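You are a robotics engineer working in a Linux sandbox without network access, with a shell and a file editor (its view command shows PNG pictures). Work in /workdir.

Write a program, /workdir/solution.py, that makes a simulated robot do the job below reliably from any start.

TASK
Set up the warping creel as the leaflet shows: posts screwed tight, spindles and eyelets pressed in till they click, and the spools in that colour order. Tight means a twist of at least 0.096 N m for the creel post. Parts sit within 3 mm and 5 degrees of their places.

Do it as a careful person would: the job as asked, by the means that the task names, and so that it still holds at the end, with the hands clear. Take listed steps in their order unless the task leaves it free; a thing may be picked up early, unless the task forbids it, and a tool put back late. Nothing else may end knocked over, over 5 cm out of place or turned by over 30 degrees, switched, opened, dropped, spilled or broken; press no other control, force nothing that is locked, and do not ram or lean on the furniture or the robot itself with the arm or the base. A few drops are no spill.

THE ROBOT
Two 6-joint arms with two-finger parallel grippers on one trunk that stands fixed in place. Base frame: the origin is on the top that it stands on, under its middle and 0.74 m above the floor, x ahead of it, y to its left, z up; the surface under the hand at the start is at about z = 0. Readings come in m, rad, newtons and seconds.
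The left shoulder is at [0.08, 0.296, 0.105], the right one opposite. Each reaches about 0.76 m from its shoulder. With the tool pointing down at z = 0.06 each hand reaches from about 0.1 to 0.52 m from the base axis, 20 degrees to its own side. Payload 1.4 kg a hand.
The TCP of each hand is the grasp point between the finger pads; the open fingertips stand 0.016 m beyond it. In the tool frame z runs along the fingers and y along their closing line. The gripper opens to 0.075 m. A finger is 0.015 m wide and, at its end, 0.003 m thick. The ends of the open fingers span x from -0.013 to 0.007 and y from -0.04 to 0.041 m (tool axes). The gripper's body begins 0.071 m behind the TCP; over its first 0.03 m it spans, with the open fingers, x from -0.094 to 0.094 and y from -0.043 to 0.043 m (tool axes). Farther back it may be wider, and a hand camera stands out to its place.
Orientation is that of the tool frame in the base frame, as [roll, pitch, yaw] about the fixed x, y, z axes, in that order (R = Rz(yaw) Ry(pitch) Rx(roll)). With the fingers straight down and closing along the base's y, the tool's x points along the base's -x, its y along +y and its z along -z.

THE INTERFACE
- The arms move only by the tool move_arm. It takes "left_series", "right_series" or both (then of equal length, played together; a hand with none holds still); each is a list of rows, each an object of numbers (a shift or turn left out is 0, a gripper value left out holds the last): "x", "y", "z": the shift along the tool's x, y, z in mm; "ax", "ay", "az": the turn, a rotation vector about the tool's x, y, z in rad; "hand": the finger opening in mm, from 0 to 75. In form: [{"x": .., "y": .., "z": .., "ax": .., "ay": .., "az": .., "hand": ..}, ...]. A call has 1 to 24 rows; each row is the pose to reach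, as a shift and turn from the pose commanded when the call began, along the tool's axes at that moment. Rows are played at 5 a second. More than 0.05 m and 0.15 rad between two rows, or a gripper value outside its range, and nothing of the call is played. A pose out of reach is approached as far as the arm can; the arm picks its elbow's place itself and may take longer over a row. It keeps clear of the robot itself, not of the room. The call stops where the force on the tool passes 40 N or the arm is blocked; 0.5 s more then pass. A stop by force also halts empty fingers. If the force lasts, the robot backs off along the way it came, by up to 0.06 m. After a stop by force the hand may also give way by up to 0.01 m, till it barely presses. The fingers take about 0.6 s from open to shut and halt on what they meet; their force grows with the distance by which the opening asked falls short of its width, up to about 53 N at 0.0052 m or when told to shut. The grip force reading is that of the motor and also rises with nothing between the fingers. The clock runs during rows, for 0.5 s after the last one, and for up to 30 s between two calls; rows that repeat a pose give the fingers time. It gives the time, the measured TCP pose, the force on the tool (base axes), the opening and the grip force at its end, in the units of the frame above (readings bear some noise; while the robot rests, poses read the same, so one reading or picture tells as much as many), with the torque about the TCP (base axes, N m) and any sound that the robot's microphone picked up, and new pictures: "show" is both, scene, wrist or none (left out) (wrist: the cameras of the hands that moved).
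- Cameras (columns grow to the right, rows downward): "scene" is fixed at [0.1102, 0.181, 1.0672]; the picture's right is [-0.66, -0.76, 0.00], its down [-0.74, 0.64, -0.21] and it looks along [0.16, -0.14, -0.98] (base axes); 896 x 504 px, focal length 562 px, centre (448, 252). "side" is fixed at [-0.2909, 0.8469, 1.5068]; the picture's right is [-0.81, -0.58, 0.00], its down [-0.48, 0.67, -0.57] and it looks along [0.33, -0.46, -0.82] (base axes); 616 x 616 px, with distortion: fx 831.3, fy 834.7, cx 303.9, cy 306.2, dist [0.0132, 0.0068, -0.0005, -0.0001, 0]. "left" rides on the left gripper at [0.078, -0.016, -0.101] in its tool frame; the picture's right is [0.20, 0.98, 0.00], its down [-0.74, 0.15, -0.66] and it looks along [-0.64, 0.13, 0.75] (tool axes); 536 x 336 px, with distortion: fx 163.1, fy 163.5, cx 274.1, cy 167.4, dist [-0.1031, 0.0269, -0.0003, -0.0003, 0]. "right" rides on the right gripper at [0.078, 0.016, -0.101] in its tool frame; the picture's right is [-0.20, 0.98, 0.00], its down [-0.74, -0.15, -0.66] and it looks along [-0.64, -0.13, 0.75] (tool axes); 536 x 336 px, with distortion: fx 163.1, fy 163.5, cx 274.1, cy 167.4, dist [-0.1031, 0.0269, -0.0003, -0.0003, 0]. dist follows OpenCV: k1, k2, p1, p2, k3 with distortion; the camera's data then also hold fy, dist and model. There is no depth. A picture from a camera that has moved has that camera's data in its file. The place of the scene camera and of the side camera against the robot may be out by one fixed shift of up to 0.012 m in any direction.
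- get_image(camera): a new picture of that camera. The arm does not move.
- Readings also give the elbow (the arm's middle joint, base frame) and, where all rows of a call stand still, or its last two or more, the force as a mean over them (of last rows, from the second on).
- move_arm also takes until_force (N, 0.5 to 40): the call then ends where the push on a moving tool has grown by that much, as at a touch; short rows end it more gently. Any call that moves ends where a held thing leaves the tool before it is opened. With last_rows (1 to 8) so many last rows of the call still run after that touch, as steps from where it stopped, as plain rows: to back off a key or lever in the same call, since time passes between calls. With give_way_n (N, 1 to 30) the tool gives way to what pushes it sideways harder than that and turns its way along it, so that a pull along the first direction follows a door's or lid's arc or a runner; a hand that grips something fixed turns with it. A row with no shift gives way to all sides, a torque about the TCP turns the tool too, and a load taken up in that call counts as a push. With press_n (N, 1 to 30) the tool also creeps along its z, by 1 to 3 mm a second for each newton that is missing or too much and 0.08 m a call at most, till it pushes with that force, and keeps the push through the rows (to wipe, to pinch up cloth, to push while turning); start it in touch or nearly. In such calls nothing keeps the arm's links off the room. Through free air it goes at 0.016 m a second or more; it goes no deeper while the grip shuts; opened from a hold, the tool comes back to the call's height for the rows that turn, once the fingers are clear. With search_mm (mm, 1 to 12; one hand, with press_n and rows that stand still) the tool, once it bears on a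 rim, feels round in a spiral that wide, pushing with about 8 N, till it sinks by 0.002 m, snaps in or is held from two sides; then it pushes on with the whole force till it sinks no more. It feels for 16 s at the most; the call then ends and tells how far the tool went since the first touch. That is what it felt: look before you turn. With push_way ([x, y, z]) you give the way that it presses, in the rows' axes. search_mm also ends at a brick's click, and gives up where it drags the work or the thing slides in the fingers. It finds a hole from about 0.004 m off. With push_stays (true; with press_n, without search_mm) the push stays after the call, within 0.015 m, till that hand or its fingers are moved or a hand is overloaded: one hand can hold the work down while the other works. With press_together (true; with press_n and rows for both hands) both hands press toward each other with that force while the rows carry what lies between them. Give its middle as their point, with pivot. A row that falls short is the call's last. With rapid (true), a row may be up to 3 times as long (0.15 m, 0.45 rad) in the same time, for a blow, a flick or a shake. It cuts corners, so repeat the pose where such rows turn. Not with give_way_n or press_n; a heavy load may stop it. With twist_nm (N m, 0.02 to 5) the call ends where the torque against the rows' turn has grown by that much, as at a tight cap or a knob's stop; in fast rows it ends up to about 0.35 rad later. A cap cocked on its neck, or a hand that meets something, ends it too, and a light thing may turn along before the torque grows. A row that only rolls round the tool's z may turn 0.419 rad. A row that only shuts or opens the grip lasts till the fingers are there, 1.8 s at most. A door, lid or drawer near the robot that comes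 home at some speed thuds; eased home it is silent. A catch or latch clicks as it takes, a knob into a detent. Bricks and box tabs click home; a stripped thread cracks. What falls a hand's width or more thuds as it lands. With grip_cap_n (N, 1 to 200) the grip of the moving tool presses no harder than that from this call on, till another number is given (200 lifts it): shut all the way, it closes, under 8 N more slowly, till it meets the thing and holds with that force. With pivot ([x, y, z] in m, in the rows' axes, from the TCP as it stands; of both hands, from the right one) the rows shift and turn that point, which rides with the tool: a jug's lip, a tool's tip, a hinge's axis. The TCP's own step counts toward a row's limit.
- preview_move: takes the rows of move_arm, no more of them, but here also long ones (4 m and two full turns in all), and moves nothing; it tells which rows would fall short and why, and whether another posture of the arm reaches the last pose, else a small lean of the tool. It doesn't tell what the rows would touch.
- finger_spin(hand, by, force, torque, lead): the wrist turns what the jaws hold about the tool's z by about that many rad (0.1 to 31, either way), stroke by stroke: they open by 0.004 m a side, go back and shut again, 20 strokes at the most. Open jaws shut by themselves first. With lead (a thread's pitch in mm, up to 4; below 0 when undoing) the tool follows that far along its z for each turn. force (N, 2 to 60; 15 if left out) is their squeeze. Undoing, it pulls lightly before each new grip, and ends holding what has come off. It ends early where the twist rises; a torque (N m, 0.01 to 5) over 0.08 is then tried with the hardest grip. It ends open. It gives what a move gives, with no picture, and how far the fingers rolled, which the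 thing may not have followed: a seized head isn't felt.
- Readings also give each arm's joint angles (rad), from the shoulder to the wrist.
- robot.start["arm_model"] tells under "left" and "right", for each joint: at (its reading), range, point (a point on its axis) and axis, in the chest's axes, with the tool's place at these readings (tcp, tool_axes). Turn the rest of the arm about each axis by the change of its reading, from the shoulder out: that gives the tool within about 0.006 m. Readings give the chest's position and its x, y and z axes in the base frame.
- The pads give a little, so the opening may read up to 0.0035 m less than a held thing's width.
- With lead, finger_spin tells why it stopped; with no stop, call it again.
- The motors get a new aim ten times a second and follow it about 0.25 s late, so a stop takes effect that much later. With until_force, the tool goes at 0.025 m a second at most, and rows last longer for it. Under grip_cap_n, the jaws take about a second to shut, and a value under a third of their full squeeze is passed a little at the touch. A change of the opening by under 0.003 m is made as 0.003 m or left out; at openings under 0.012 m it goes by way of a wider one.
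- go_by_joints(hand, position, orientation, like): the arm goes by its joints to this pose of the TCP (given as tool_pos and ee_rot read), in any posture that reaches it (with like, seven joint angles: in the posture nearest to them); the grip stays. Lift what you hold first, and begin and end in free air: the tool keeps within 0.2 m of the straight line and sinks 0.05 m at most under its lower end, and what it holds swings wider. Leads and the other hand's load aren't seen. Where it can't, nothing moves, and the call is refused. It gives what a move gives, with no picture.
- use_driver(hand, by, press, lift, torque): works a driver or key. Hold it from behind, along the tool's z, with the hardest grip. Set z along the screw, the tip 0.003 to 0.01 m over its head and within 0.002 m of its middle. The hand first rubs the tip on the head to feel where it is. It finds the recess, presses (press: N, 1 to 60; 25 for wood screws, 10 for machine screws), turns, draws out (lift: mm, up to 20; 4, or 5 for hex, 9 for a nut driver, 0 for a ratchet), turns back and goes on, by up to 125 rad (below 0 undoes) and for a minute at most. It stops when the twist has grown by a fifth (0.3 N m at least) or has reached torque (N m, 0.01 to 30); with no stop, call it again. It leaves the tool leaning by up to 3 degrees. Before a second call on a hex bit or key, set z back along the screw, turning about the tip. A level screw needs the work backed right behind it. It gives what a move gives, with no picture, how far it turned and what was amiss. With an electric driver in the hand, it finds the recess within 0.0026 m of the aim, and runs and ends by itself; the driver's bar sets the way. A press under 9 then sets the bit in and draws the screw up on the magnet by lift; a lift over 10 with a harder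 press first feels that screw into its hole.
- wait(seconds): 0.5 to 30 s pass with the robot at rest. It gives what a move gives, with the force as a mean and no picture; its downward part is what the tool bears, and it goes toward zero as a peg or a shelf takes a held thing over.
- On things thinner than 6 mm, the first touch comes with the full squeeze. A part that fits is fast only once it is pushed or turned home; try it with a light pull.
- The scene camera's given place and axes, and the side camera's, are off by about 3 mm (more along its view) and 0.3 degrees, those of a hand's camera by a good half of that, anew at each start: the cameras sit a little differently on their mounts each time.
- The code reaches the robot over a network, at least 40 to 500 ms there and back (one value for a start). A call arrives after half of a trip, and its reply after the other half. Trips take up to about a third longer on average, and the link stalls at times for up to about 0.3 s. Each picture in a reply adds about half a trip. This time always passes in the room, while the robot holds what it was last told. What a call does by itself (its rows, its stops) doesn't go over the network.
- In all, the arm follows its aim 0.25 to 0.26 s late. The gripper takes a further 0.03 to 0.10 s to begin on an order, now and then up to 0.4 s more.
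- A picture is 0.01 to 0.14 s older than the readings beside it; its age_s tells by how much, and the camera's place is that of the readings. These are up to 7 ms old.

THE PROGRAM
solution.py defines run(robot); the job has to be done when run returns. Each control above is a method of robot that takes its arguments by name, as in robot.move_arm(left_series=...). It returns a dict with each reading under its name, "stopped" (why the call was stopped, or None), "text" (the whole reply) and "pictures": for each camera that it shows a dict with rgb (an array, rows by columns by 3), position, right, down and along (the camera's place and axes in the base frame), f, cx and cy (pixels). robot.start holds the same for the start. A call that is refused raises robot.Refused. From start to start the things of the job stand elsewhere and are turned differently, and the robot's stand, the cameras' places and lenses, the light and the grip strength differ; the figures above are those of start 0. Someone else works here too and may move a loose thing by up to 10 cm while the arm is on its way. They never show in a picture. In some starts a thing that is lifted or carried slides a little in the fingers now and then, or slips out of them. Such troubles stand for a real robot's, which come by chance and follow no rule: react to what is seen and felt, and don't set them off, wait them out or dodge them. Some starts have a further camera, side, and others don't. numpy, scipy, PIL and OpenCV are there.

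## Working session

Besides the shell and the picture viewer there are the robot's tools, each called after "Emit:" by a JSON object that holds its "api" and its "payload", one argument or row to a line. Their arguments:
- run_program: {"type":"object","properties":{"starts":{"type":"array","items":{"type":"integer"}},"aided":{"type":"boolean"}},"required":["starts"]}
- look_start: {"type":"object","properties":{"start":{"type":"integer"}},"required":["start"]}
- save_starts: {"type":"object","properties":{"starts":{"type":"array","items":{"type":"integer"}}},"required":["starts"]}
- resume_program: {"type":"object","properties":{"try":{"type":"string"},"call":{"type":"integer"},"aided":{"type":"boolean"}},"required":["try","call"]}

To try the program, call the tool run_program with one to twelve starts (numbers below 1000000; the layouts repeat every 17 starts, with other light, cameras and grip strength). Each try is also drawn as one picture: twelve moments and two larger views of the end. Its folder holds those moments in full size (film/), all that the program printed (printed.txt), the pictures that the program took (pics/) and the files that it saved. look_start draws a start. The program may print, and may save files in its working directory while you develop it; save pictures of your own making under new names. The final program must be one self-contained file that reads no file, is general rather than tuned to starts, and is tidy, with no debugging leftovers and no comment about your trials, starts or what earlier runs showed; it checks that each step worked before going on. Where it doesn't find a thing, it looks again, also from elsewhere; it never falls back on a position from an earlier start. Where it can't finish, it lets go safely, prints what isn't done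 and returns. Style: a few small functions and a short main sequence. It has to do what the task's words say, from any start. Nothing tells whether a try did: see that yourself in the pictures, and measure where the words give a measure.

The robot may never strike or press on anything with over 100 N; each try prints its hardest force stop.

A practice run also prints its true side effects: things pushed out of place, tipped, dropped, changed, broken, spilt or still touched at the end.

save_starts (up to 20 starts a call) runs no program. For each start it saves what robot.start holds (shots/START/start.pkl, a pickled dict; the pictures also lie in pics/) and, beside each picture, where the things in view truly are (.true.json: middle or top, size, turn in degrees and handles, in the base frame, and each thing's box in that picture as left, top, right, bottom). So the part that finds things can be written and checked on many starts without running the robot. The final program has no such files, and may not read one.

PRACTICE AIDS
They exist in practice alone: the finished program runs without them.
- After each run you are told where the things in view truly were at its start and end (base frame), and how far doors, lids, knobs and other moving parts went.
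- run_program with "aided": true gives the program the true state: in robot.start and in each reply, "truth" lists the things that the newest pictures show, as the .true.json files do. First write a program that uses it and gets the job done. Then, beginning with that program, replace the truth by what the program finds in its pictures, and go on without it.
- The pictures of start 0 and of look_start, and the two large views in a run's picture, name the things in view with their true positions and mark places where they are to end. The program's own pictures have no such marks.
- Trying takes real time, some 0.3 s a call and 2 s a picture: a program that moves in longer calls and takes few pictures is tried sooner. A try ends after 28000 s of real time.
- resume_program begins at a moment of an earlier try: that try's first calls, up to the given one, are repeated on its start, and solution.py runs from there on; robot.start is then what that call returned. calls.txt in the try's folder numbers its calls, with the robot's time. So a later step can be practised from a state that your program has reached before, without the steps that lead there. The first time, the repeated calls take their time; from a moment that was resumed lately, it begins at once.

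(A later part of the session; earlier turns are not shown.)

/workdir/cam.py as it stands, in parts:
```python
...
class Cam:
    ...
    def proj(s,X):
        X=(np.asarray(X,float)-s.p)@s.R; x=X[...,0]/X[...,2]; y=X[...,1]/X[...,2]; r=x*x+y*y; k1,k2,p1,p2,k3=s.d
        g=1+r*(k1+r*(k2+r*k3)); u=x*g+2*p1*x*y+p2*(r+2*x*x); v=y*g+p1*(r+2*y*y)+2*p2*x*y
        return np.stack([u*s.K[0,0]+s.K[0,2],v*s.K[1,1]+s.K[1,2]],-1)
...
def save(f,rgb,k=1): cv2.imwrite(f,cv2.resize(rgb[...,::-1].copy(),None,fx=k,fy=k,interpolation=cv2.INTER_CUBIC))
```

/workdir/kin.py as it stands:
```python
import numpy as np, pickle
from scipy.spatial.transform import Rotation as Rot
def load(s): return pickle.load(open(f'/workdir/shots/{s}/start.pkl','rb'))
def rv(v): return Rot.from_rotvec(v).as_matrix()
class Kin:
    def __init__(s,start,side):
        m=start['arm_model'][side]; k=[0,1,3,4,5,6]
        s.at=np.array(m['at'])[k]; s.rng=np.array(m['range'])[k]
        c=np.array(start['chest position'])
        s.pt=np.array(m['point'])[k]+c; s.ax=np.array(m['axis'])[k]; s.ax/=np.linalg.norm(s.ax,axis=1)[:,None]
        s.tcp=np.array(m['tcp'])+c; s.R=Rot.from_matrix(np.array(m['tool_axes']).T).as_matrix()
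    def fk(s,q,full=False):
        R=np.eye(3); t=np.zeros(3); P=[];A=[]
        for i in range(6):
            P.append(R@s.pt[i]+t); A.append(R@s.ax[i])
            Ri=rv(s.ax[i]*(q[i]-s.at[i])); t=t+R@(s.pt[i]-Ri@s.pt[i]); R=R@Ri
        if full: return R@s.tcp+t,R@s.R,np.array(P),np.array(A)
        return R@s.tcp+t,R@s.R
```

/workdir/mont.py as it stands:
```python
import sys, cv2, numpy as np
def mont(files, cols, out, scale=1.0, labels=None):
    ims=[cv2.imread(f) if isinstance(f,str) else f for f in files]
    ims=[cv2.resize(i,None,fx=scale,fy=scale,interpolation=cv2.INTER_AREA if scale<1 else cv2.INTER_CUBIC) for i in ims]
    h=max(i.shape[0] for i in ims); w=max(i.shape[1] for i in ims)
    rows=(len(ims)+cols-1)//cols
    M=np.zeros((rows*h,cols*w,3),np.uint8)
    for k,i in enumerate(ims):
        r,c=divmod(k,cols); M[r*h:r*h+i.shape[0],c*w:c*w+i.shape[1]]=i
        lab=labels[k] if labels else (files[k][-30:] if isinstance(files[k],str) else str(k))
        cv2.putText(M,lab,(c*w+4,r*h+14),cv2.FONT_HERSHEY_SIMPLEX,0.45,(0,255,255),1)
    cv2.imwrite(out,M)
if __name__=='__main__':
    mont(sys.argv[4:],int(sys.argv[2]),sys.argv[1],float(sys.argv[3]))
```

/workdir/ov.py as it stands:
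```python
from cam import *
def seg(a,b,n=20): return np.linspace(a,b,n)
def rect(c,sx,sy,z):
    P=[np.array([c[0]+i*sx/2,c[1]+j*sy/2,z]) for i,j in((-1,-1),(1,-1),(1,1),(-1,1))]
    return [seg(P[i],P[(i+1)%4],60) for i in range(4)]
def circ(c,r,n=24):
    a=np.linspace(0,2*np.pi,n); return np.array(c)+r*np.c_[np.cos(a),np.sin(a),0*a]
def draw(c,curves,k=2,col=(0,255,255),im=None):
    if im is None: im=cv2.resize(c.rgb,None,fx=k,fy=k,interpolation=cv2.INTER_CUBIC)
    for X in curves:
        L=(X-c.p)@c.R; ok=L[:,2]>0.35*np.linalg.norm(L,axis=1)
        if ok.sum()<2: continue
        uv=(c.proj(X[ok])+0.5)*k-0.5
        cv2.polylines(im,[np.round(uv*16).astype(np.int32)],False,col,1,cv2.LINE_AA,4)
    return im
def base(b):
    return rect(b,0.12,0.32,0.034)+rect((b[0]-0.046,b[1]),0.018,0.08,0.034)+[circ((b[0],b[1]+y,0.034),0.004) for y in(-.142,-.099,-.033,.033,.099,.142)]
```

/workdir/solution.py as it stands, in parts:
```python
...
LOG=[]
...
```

View /workdir/v/a.png

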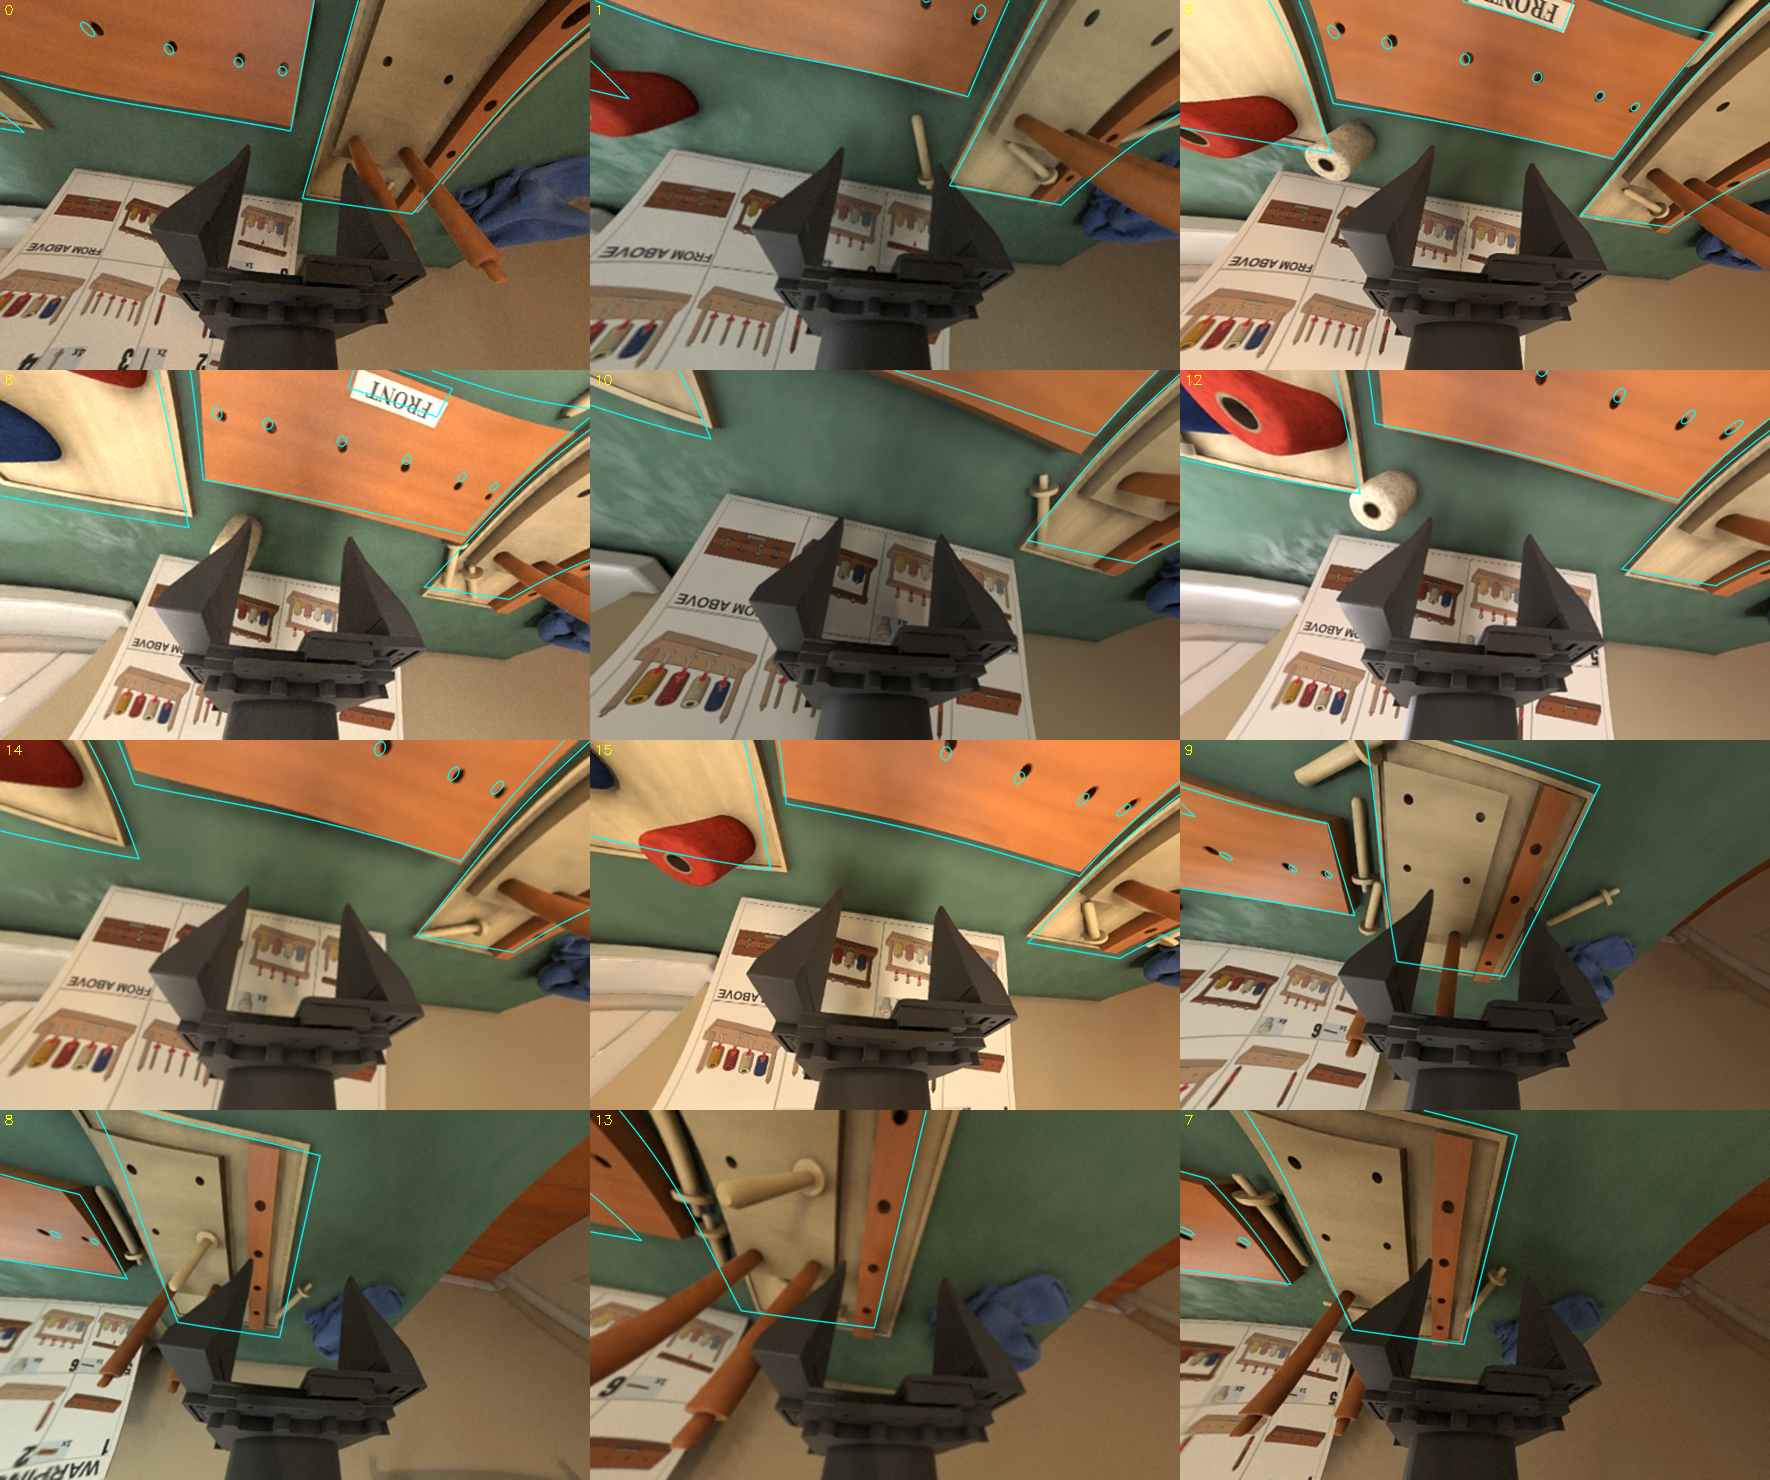

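```bash
cd /workdir; cat > arm0.py <<'E'
import numpy as np
from scipy.spatial.transform import Rotation as Rot
def rv(v): return Rot.from_rotvec(v).as_matrix()
def lg(R): return Rot.from_matrix(R).as_rotvec()
def T(p=(0,0,0),R=None):
    M=np.eye(4); M[:3,3]=p
    if R is not None: M[:3,:3]=R
    return M
inv=np.linalg.inv
X,Y,Z=np.eye(3)
FOOT={'left':np.array([0.06,0.3,0.105]),'right':np.array([0.06,-0.3,0.105])}
LO=np.array([-2.5,-1.536,0.035-np.pi/2,-1.536,-1.536,-2.059]); HI=np.array([2.5,2.059,3.054-np.pi/2,1.536,1.536,2.059])
AX=np.array([Z,Y,Y,Y,-Z,X]); STEP=np.array([[0,0,0],[0.02,0,0],[0,0,0.264],[0.245,0,0.06],[0.074,0,0],[0,0,0]])
TOOL=T([0.1663,0,-0.044],np.array([[0,0,1],[0,1,0],[-1,0,0.]]))
def joints(r,side):
    q=np.array(r[side+'_joint angles'])[[0,1,3,4,5,6]]-[0,0,np.pi/2,0,np.pi/2,0]
    return q*([-1,1,1,1,-1,-1] if side=='left' else 1)
def frames(q,side):
    M=T(FOOT[side]); out=[]
    for a,s,t in zip(AX,STEP,q):
        M=M@T(s,rv(a*t)); out.append(M)
    return out+[M@TOOL]
def fk(q,side): return frames(q,side)[-1]
def ik(M,side):
    x,z=M[...,:3,0],M[...,:3,2]
    w=M[...,:3,3]-0.044*x-0.1663*z-FOOT[side]
    q1=np.arctan2(w[...,1],w[...,0]); c,s=np.cos(q1),np.sin(q1)
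    zr,zn=z[...,0]*c+z[...,1]*s,-z[...,0]*s+z[...,1]*c
    pitch=np.arctan2(-z[...,2],zr); pitch=np.where(pitch<-np.pi/2,pitch+2*np.pi,pitch)
    q5=-np.arcsin(np.clip(zn,-1,1))
    r=np.hypot(w[...,0],w[...,1])-0.02-0.074*np.cos(pitch); h=w[...,2]+0.074*np.sin(pitch)
    d=np.hypot(r,h); a,b=0.264,np.hypot(0.245,0.06)
    with np.errstate(invalid='ignore'):
        q2=np.arctan2(r,h)-np.arccos((a*a+d*d-b*b)/(2*a*d))
        q3=np.arccos((d*d-a*a-b*b)/(2*a*b))-np.arctan2(0.245,0.06)
    up=np.stack([np.sin(pitch)*c,np.sin(pitch)*s,np.cos(pitch)],-1)
    q6=np.arctan2(-(np.cross(up,x)*z).sum(-1),-(up*x).sum(-1))
    return np.stack([q1,q2,q3,pitch-q2-q3,q5,q6],-1)
def margin(q): return np.nan_to_num(np.minimum(q-LO,HI-q).min(-1),nan=-9)
def measured(r,s): return T(r[s+'_tool_pos'],Rot.from_euler('xyz',r[s+'_ee_rot']).as_matrix())
def toolR(yaw,tilt=0,roll=0):
    return (Rot.from_euler('z',yaw,degrees=True)*Rot.from_euler('y',-tilt,degrees=True)).as_matrix()@np.diag([-1.,1,-1])@rv(Z*np.radians(roll))
class Arm:
    def __init__(s,robot,side,LOG):
        s.robot,s.side,s.LOG=robot,side,LOG; s.r=robot.start; s.cmd=measured(s.r,side)
    def note(s,r,tag=''):
        s.r=r
        if 'commanded pose is now the measured' in r['text']: s.cmd=measured(r,s.side)
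        s.LOG.append(dict(tag=tag,side=s.side,r=r,cmd=s.cmd.copy()))
        extra=[l for l in r['text'].split('\n') if not l.startswith(('t:','left_','right_','chest','left joints','right joints'))]
        if extra: print('   >>',len(s.LOG),tag,extra)
        return r
    def play(s,poses,hand=None,tag='',**kw):
        for k in range(0,len(poses),24):
            rows=[]
            for M in poses[k:k+24]:
                D=inv(s.cmd)@M
                rows.append(dict(zip(('x','y','z','ax','ay','az'),map(float,np.r_[D[:3,3]*1000,lg(D[:3,:3])]))))
                if hand is not None: rows[-1]['hand']=hand
            kk=dict(kw)
            if k+24<len(poses): kk.pop('show',None)
            r=s.robot.move_arm(**{s.side+'_series':rows},**kk); s.cmd=M
            s.note(r,tag)
            if r['stopped']: break
        return r
    def line(s,M,n=None,hold=1,**kw):
        D=inv(s.cmd)@M; w=lg(D[:3,:3])
        n=n or int(max(1,np.ceil(np.linalg.norm(D[:3,3])/0.03),np.ceil(np.linalg.norm(w)/0.12)))
        return s.play([s.cmd@T(D[:3,3]*t,rv(w*t)) for t in np.arange(1,n+1)/n]+[M]*hold,**kw)
    def joint(s,q,hold=1,**kw):
        if np.shape(q)==(4,4): q=ik(q,s.side)
        assert margin(q)>0,q
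        q0=ik(s.cmd,s.side)
        for n in range(1,200):
            P=[fk(q0+(q-q0)*t,s.side) for t in np.arange(n+1)/n]
            if all(np.linalg.norm(a[:3,3]-b[:3,3])<0.04 and np.linalg.norm(lg(a[:3,:3].T@b[:3,:3]))<0.14 for a,b in zip(P,P[1:])): break
        return s.play(P[1:]+[P[-1]]*hold,**kw)
E
python3 - <<'E'
from arm0 import *
from kin import *
from arm0 import rv
np.set_printoptions(precision=4,suppress=True,linewidth=150)
d=load(2); rng=np.random.default_rng(0)
for side in('left','right'):
    k=Kin(d,side)
    for i in range(4):
        q=rng.uniform(-1,1,6)*[1,.5,.5,1,1,2]
        qq=q*([-1,1,1,1,-1,-1] if side=='left' else 1)+[0,0,np.pi/2,0,np.pi/2,0]
        p,R=k.fk(qq); M=fk(q,side); print(p-M[:3,3],lg(R.T@M[:3,:3]),ik(M,side)-q)
for st in (0,1,2,4,5,6,7,8,9,10,11,12,13,14,15,16):
    d=load(st); p=d['pictures']['scene']; s=d['pictures']['side']; print(st,p['position'],round(p['f']),p.get('dist'),'|',s['position'],s['f'],s['rgb'].shape,np.round(joints(d,'left'),2))
E
```

```text
[ 0.0001 -0.0001 -0.0001] [-0.0001 -0.     -0.0002] [ 0.      0.      0.      6.2832 -0.     -0.    ]
[-0.      0.     -0.0002] [-0.0001  0.     -0.    ] [-0.  0.  0. -0. -0.  0.]
[ 0. -0. -0.] [ 0.0001 -0.0001 -0.0001] [-0.  0. -0.  0. -0.  0.]
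[ 0.     -0.     -0.0001] [ 0.     -0.0001 -0.0002] [-0. -0.  0. -0. -0.  0.]
[-0.     -0.     -0.0001] [ 0.      0.     -0.0001] [-0.  0.  0. -0. -0. -0.]
[ 0.      0.     -0.0001] [-0.      0.0001 -0.0001] [ 0.  0.  0. -0.  0. -0.]
[ 0.     -0.     -0.0001] [-0.      0.0001 -0.0001] [-0. -0.  0. -0. -0. -0.]
[ 0.     -0.     -0.0001] [ 0.  0. -0.] [-0. -0.  0. -0.  0. -0.]
0 [0.1102 0.181  1.0672] 562 None | [-0.2909  0.8469  1.5068] 831.3 (616, 616, 3) [-0.21  0.45 -0.32  1.47  0.01 -0.2 ]
1 [0.3853 0.1755 1.51  ] 692 None | [-0.6817  1.1376  0.496 ] 826.7 (616, 616, 3) [-0.01  0.44 -0.23  1.38  0.01 -0.01]
2 [0.0609 0.1122 1.125 ] 583 None | [0.5201 1.0389 0.4924] 669.3 (616, 616, 3) [ 0.76  0.09  0.21  1.27 -0.01  0.75]
4 [ 0.412  -0.0271  1.0966] 566 None | [-0.3643  1.207   0.6127] 830.1 (616, 616, 3) [ 0.79  0.45 -0.24  1.35 -0.01  0.79]
5 [-0.225   0.324   1.4423] 692 None | [-0.326  -0.4929  0.4861] 531.3 (616, 616, 3) [-0.01  0.44 -0.24  1.38  0.01 -0.01]
6 [0.0477 0.2307 1.1585] 692 None | [-0.3229 -0.4937  0.4832] 525.8 (616, 616, 3) [-0.01  0.44 -0.24  1.38  0.01 -0.01]
7 [-0.0112 -0.0187  1.0821] 576 None | [-0.2632 -1.3812  0.578 ] 831.3 (616, 616, 3) [ 0.96  0.39 -0.18  1.34  0.01  0.96]
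8 [ 0.4343 -0.0382  1.1055] 598 None | [-0.1379 -0.7161  0.3517] 646.2 (616, 616, 3) [0.59 0.11 0.05 1.41 0.   0.58]
9 [-0.2445  0.2457  1.3776] 692 None | [-0.161  -0.7246  0.3327] 723.1 (616, 616, 3) [0.27 0.06 0.2  1.32 0.01 0.26]
10 [-0.1812  0.3164  1.1898] 692 None | [-0.5652 -0.7871  0.6915] 656.4 (616, 616, 3) [-0.01  0.44 -0.24  1.38  0.01 -0.01]
11 [ 0.1014 -0.0457  1.0902] 482 None | [-0.9416 -1.6134  0.6166] 831.3 (616, 616, 3) [0.82 0.08 0.21 1.29 0.   0.81]
12 [-0.2731  0.1252  1.4796] 692 None | [0.0752 1.2331 0.5945] 637.6 (616, 616, 3) [-0.01  0.44 -0.24  1.38  0.01 -0.01]
13 [ 0.0224 -0.0618  1.0542] 508 None | [0.0755 0.9939 0.3929] 688.3 (616, 616, 3) [ 0.74  0.43 -0.18  1.3  -0.01  0.74]
14 [-0.0403  0.2462  1.1689] 692 None | [0.0568 1.2347 0.3846] 723.8 (616, 616, 3) [-0.01  0.44 -0.23  1.38  0.01 -0.01]
15 [0.1545 1.0548 0.8502] 461 None | [-0.3685 -0.9072  0.6133] 716.2 (616, 616, 3) [-0.01  0.44 -0.23  1.4   0.01 -0.01]
16 [ 0.3642 -0.032   1.1134] 494 None | [-0.1334 -0.4716  1.2213] 831.3 (616, 616, 3) [ 0.98  0.4  -0.18  1.35 -0.01  0.98]
```

```bash
cd /workdir; sed -i 's/pitch-q2-q3,q5,q6\],-1)/(pitch-q2-q3+np.pi)%(2*np.pi)-np.pi,q5,q6],-1)/' arm0.py; cat > solution.py <<'E'
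import sys,pickle; sys.path.insert(0,'/workdir')
from arm0 import *
def run(robot):
    LOG=[]; a=Arm(robot,'left',LOG)
    try:
        c=robot.start['pictures']['side']; al=np.array(c['along']); P=np.array(c['position'])+0.42*al
        print(al,P)
        q=joints(robot.start,'left'); q[1]=-0.3;q[2]=-0.2;q[3]=1.0; a.joint(q)
        z=np.cross(al,Z); z/=np.linalg.norm(z); z*=np.sign(z[0])
        for hand,rolls in((75,(0,45,90,-45,-90)),(0,(-90,0,90))):
            for ro in rolls:
                y=-al*np.sign(np.cross(-al,z)@-Z); R=np.c_[np.cross(y,z),y,z]@rv(Z*np.radians(ro))
                M=T(P+0.06*z+0.02*R[:,0],R); print(ro,ik(M,'left'))
                if margin(ik(M,'left'))>0:
                    a.joint(M,hand=hand,hold=4); r=robot.get_image(camera='side'); a.note(r,'side')
        for hand in (75,40,20,0):
            M=T(P+0.0*z,np.c_[np.cross(-z,-al),-z,-al]); 
            if M[2,0]>0: M=M@T(R=rv(Z*np.pi))
            print(ik(M,'left'))
            if margin(ik(M,'left'))>0:
                a.joint(M,hand=hand,hold=4,show='wrist'); r=robot.get_image(camera='side'); a.note(r,'side')
    finally:
        pickle.dump(LOG,open('log.pkl','wb'))
E
```

```text
(no output)
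```

Emit:
{"api": "run_program", "payload": {
  "starts": [2]
}}

```text
start 2: the program ran to its end; ended at 41 s after 25 calls; force stops 0; side effects: none; picture: runs/003_start2/film.png
truly, at the start (base frame, m): warp spool middle [0.429, -0.241, 0.044], turned 36.0 degrees; warp spool middle [0.456, -0.009, 0.036], turned 11.0 degrees; warp spool middle [0.412, -0.115, 0.044], turned -90.0 degrees; warp spool middle [0.342, -0.16, 0.044], turned -71.0 degrees; guide rail middle [0.357, 0.526, 0.018], turned 0.0 degrees; creel spindle middle [0.286, 0.63, 0.011], turned -119.0 degrees; creel spindle middle [0.199, 0.349, 0.018], turned -142.0 degrees; creel spindle middle [0.377, 0.592, 0.016], turned 22.0 degrees; creel spindle middle [0.435, 0.595, 0.011], turned 71.0 degrees; creel post middle [0.402, 0.39, 0.104], turned -90.0 degrees; creel post middle [0.402, 0.46, 0.104], turned -90.0 degrees; guide eyelet middle [0.209, -0.035, 0.01], turned -1.0 degrees; guide eyelet middle [0.293, -0.1, 0.018], turned -21.0 degrees; guide eyelet middle [0.232, -0.183, 0.025], turned -90.0 degrees; guide eyelet middle [0.265, -0.249, 0.018], turned 73.0 degrees; spindle board middle [0.357, 0.46, 0.014], turned -90.0 degrees
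truly, at the end (base frame, m): warp spool middle [0.429, -0.241, 0.044], turned 36.0 degrees; warp spool middle [0.456, -0.009, 0.036], turned 11.0 degrees; warp spool middle [0.412, -0.115, 0.044], turned -90.0 degrees; warp spool middle [0.342, -0.16, 0.044], turned -71.0 degrees; guide rail middle [0.357, 0.526, 0.018], turned 0.0 degrees; creel spindle middle [0.286, 0.63, 0.011], turned -119.0 degrees; creel spindle middle [0.199, 0.349, 0.018], turned -142.0 degrees; creel spindle middle [0.377, 0.592, 0.016], turned 22.0 degrees; creel spindle middle [0.435, 0.595, 0.011], turned 71.0 degrees; creel post middle [0.402, 0.39, 0.104], turned -90.0 degrees; creel post middle [0.402, 0.46, 0.104], turned -90.0 degrees; guide eyelet middle [0.209, -0.035, 0.01], turned -1.0 degrees; guide eyelet middle [0.293, -0.1, 0.018], turned -21.0 degrees; guide eyelet middle [0.232, -0.183, 0.025], turned -90.0 degrees; guide eyelet middle [0.265, -0.249, 0.018], turned 73.0 degrees; towel middle [0.461, -0.412, 0.02], its own corners [[0.515, -0.498, 0.001], [0.51, -0.4, 0.001], [0.422, -0.345, 0.001], [0.394, -0.416, 0.001]], 17% lying open
[-0.2896 -0.8423 -0.4546] [0.398468 0.685134 0.301468]
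0 [ 1.05079327  0.49709107 -0.20057755 -0.29651352  1.38195239  0.47192343]
   >> 3 side ['taken']
45 [ 1.04592908  0.45490868 -0.08240309 -0.37250559  1.3770882   1.25732159]
   >> 5 side ['taken']
90 [ 1.04653551  0.4724057  -0.0345974  -0.4378083   1.37769463  2.04271976]
   >> 7 side ['taken']
-45 [ 1.05781236  0.57468115 -0.32541502 -0.24926613  1.38897147 -0.31347473]
   >> 9 side ['taken']
-90 [ 1.06283179  0.6382372  -0.37962051 -0.25861669  1.3939909  -1.0988729 ]
   >> 11 side ['taken']
-90 [ 1.06283179  0.6382372  -0.37962051 -0.25861669  1.3939909  -1.0988729 ]
   >> 13 side ['taken']
0 [ 1.05079327  0.49709107 -0.20057755 -0.29651352  1.38195239  0.47192343]
   >> 15 side ['taken']
90 [ 1.04653551  0.4724057  -0.0345974  -0.4378083   1.37769463  2.04271976]
   >> 17 side ['taken']
[ 0.67280592  0.25194856  0.54787468 -1.34391627 -0.49868258  0.28166338]
   >> 19 side ['taken']
[ 0.67280592  0.25194856  0.54787468 -1.34391627 -0.49868258  0.28166338]
   >> 21 side ['taken']
[ 0.67280592  0.25194856  0.54787468 -1.34391627 -0.49868258  0.28166338]
   >> 23 side ['taken']
[ 0.67280592  0.25194856  0.54787468 -1.34391627 -0.49868258  0.28166338]
   >> 25 side ['taken']
```

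```bash
cd /workdir; python3 - <<'E'
from ov import *
from arm0 import *
from mont import mont
L=pickle.load(open('runs/003_start2/log.pkl','rb'))
S=[e for e in L if e['tag']=='side']
def view(e,u,v,o,ur,vr,res=0.0004):
    c=Cam(e['r']['pictures']['side']); M=measured(e['r'],'left')
    us=np.arange(*ur,res); vs=np.arange(*vr,res)
    P=o+us[None,:,None]*u+vs[:,None,None]*v
    uv=c.proj(P@M[:3,:3].T+M[:3,3]).astype(np.float32)
    im=cv2.remap(c.rgb,uv[...,0],uv[...,1],cv2.INTER_CUBIC); im=(255*(im/255.)**0.6).astype(np.uint8)
    for g in np.arange(-0.3,0.3,0.02):
        i=int(round((g-ur[0])/res)); j=int(round((g-vr[0])/res))
        if 0<=i<im.shape[1]: im[::4,i]=(255,255,0); cv2.putText(im,'%d'%round(g*1000),(i-12,im.shape[0]-4),0,0.4,(255,255,0))
        if 0<=j<im.shape[0]: im[j,::4]=(255,255,0); cv2.putText(im,'%d'%round(g*1000),(0,j),0,0.4,(255,255,0))
    return im[...,::-1]
ims=[view(S[0],Z,X,0*X,(-0.21,0.03),(-0.12,0.12)),view(S[6],Z,X,0*X,(-0.21,0.03),(-0.12,0.12)),view(S[2],Z,Y,0*X,(-0.21,0.03),(-0.12,0.12)),view(S[4],Z,Y,0*X,(-0.21,0.03),(-0.12,0.12)),view(S[5],Z,Y,0*X,(-0.21,0.03),(-0.12,0.12)),view(S[8],Y,X,-0.075*Z,(-0.12,0.12),(-0.12,0.12))]
mont(ims,3,'v/a.png')
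E
```

```text
Traceback (most recent call last):
  File "<stdin>", line 17, in <module>
  File "<stdin>", line 7, in view
  File "/workdir/arm0.py", line 40, in measured
    def measured(r,s): return T(r[s+'_tool_pos'],Rot.from_euler('xyz',r[s+'_ee_rot']).as_matrix())
                                ~^^^^^^^^^^^^^^^
KeyError: 'left_tool_pos'
```

View /workdir/v/a.png

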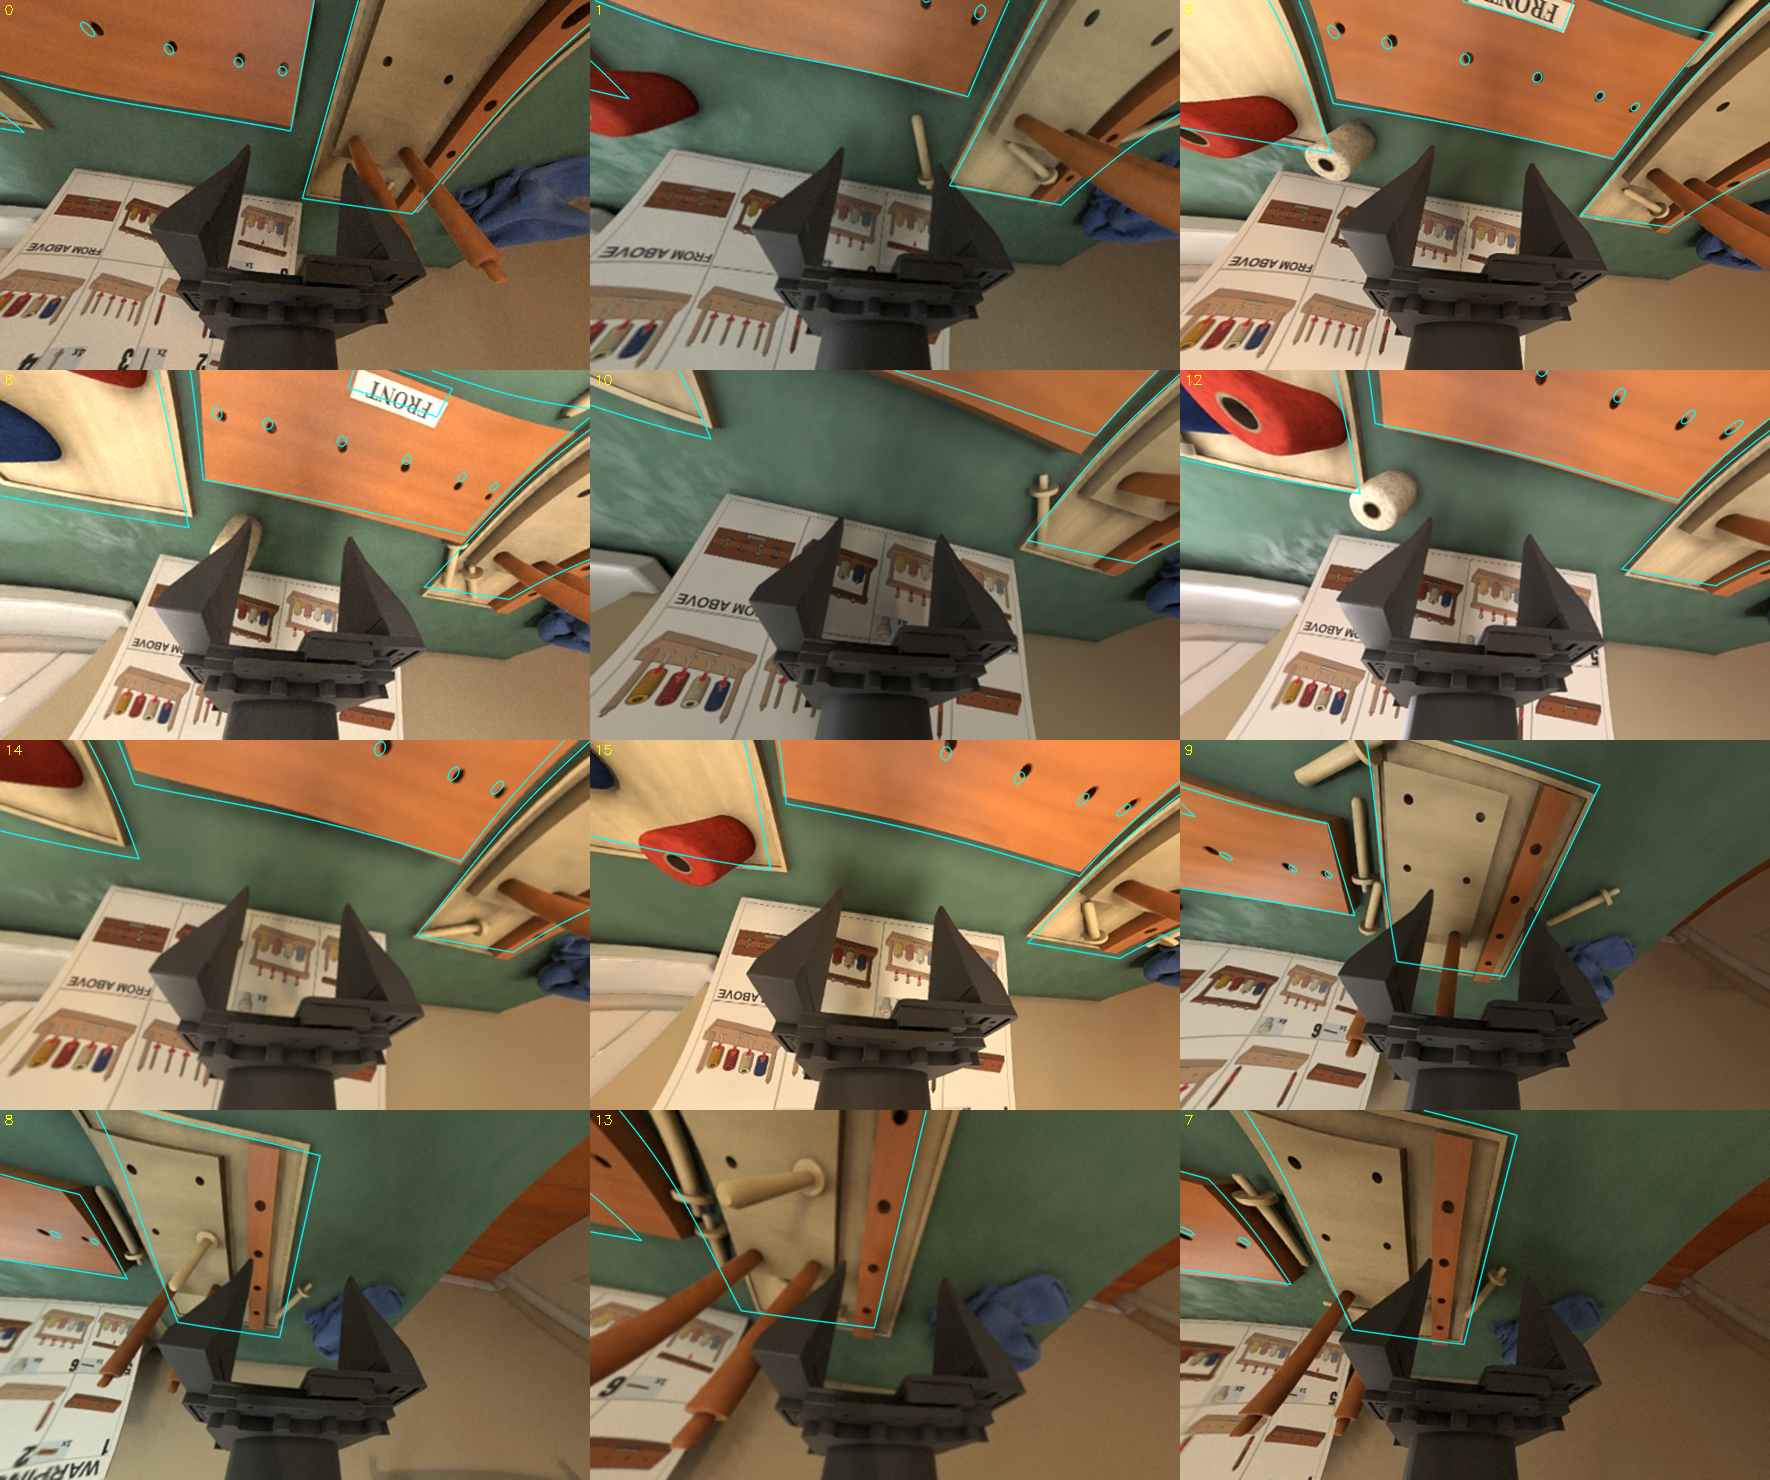

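```bash
cd /workdir; rm v/a.png; cat > gv.py <<'E'
from ov import *
from arm0 import *
from mont import mont
L=pickle.load(open('runs/003_start2/log.pkl','rb'))
S=[(e,L[i-1]) for i,e in enumerate(L) if e['tag']=='side']
def view(e,u,v,o,ur,vr,res=0.0004):
    c=Cam(e[0]['r']['pictures']['side']); M=measured(e[1]['r'],'left')
    us=np.arange(*ur,res); vs=np.arange(*vr,res)
    P=o+us[None,:,None]*u+vs[:,None,None]*v
    uv=c.proj(P@M[:3,:3].T+M[:3,3]).astype(np.float32)
    im=cv2.remap(c.rgb,uv[...,0],uv[...,1],cv2.INTER_CUBIC); im=(255*(im/255.)**0.6).astype(np.uint8)
    for g in np.arange(-0.3,0.3,0.02):
        i=int(round((g-ur[0])/res)); j=int(round((g-vr[0])/res))
        if 0<=i<im.shape[1]: im[::4,i]=(255,255,0); cv2.putText(im,'%d'%round(g*1000),(i-12,im.shape[0]-4),0,0.4,(255,255,0))
        if 0<=j<im.shape[0]: im[j,::4]=(255,255,0); cv2.putText(im,'%d'%round(g*1000),(0,j),0,0.4,(255,255,0))
    return im[...,::-1]
if __name__=='__main__':
  ims=[view(S[0],Z,X,0*X,(-0.21,0.03),(-0.12,0.12)),view(S[6],Z,X,0*X,(-0.21,0.03),(-0.12,0.12)),view(S[2],Z,Y,0*X,(-0.21,0.03),(-0.12,0.12)),view(S[4],Z,Y,0*X,(-0.21,0.03),(-0.12,0.12)),view(S[5],Z,Y,0*X,(-0.21,0.03),(-0.12,0.12)),view(S[8],Y,X,-0.075*Z,(-0.12,0.12),(-0.12,0.12))]
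  mont(ims,3,'v/a.png')
E
python3 gv.py
```

```text
(no output)
```

View /workdir/v/a.png

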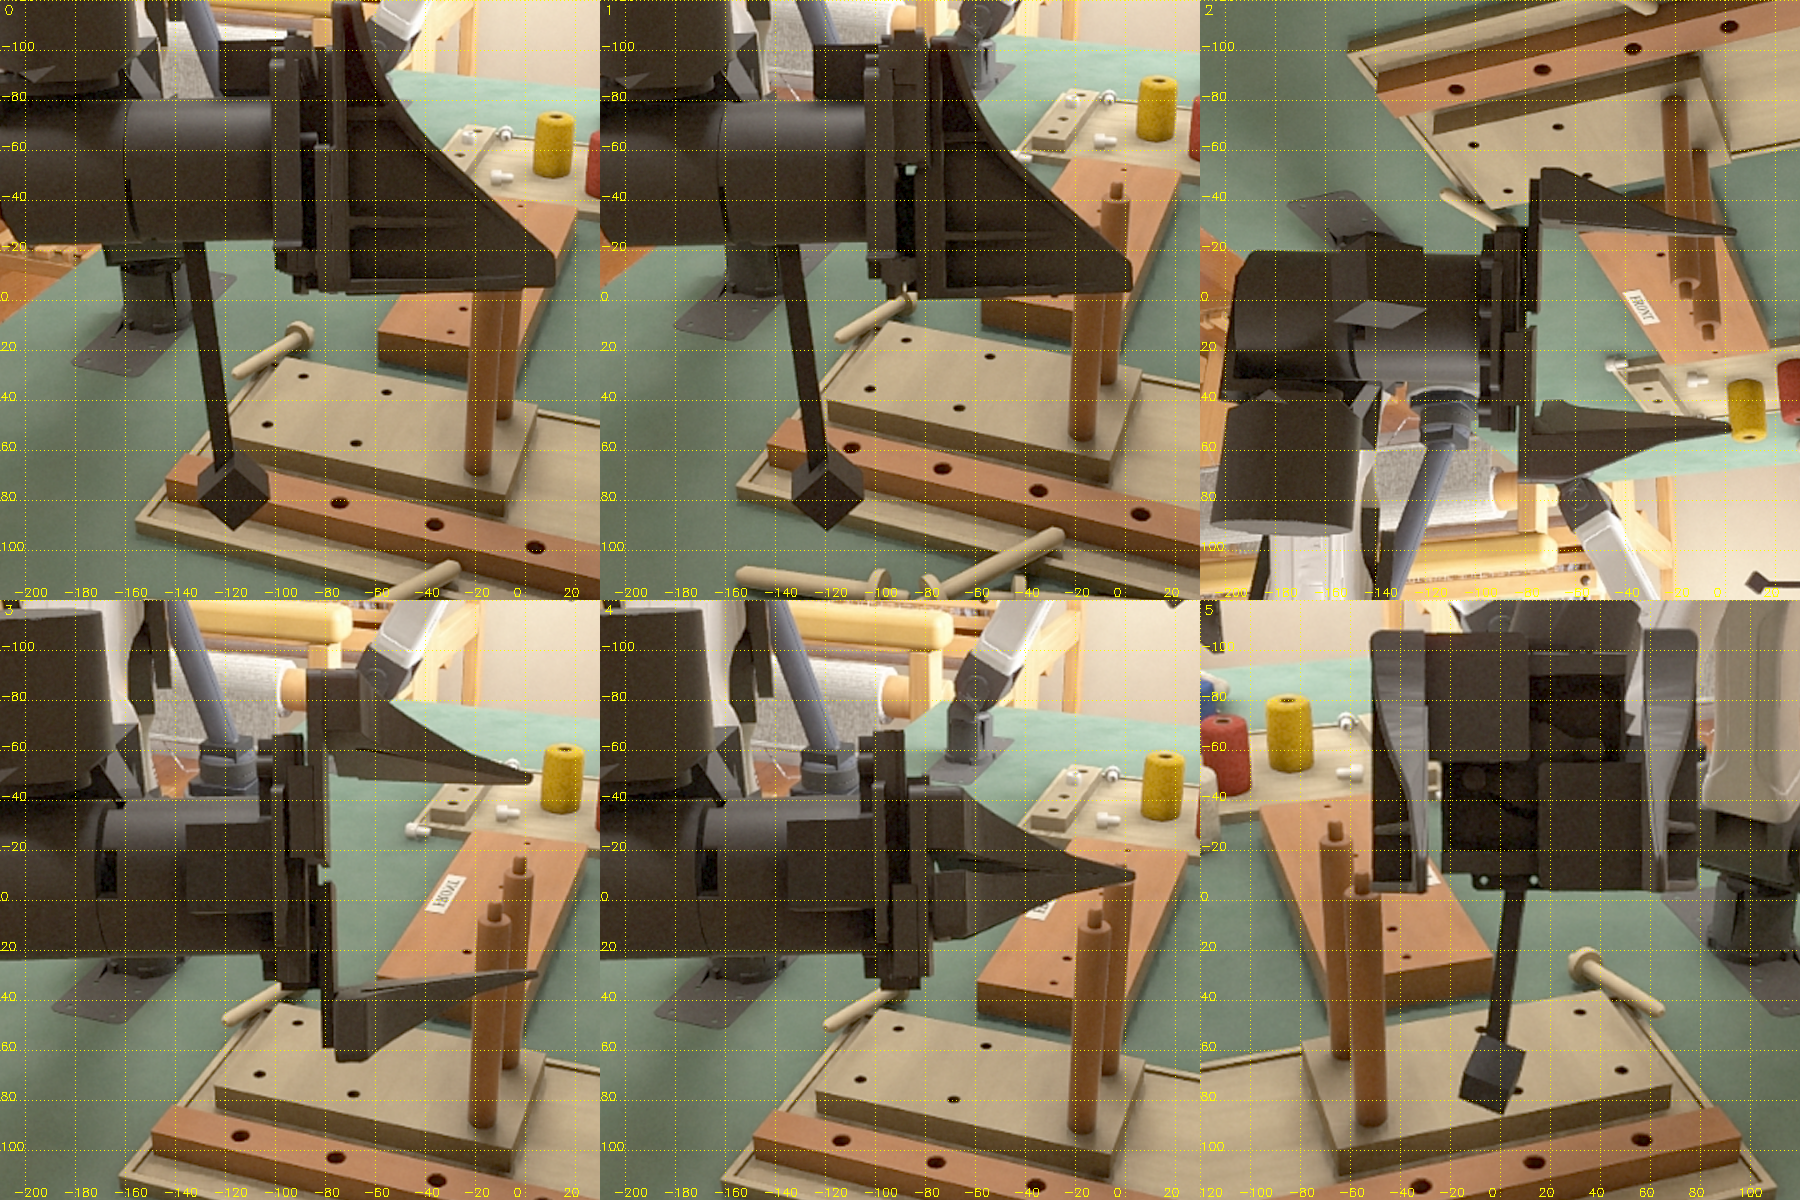

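```bash
cd /workdir; rm v/a.png; python3 - <<'E'
from gv import *
c=Cam(S[4][0]['r']['pictures']['side'])
im=(255*(c.rgb/255.)**0.75).astype(np.uint8)
save('v/a.png',im[200:616],2.9)
E
```

```text
(no output)
```

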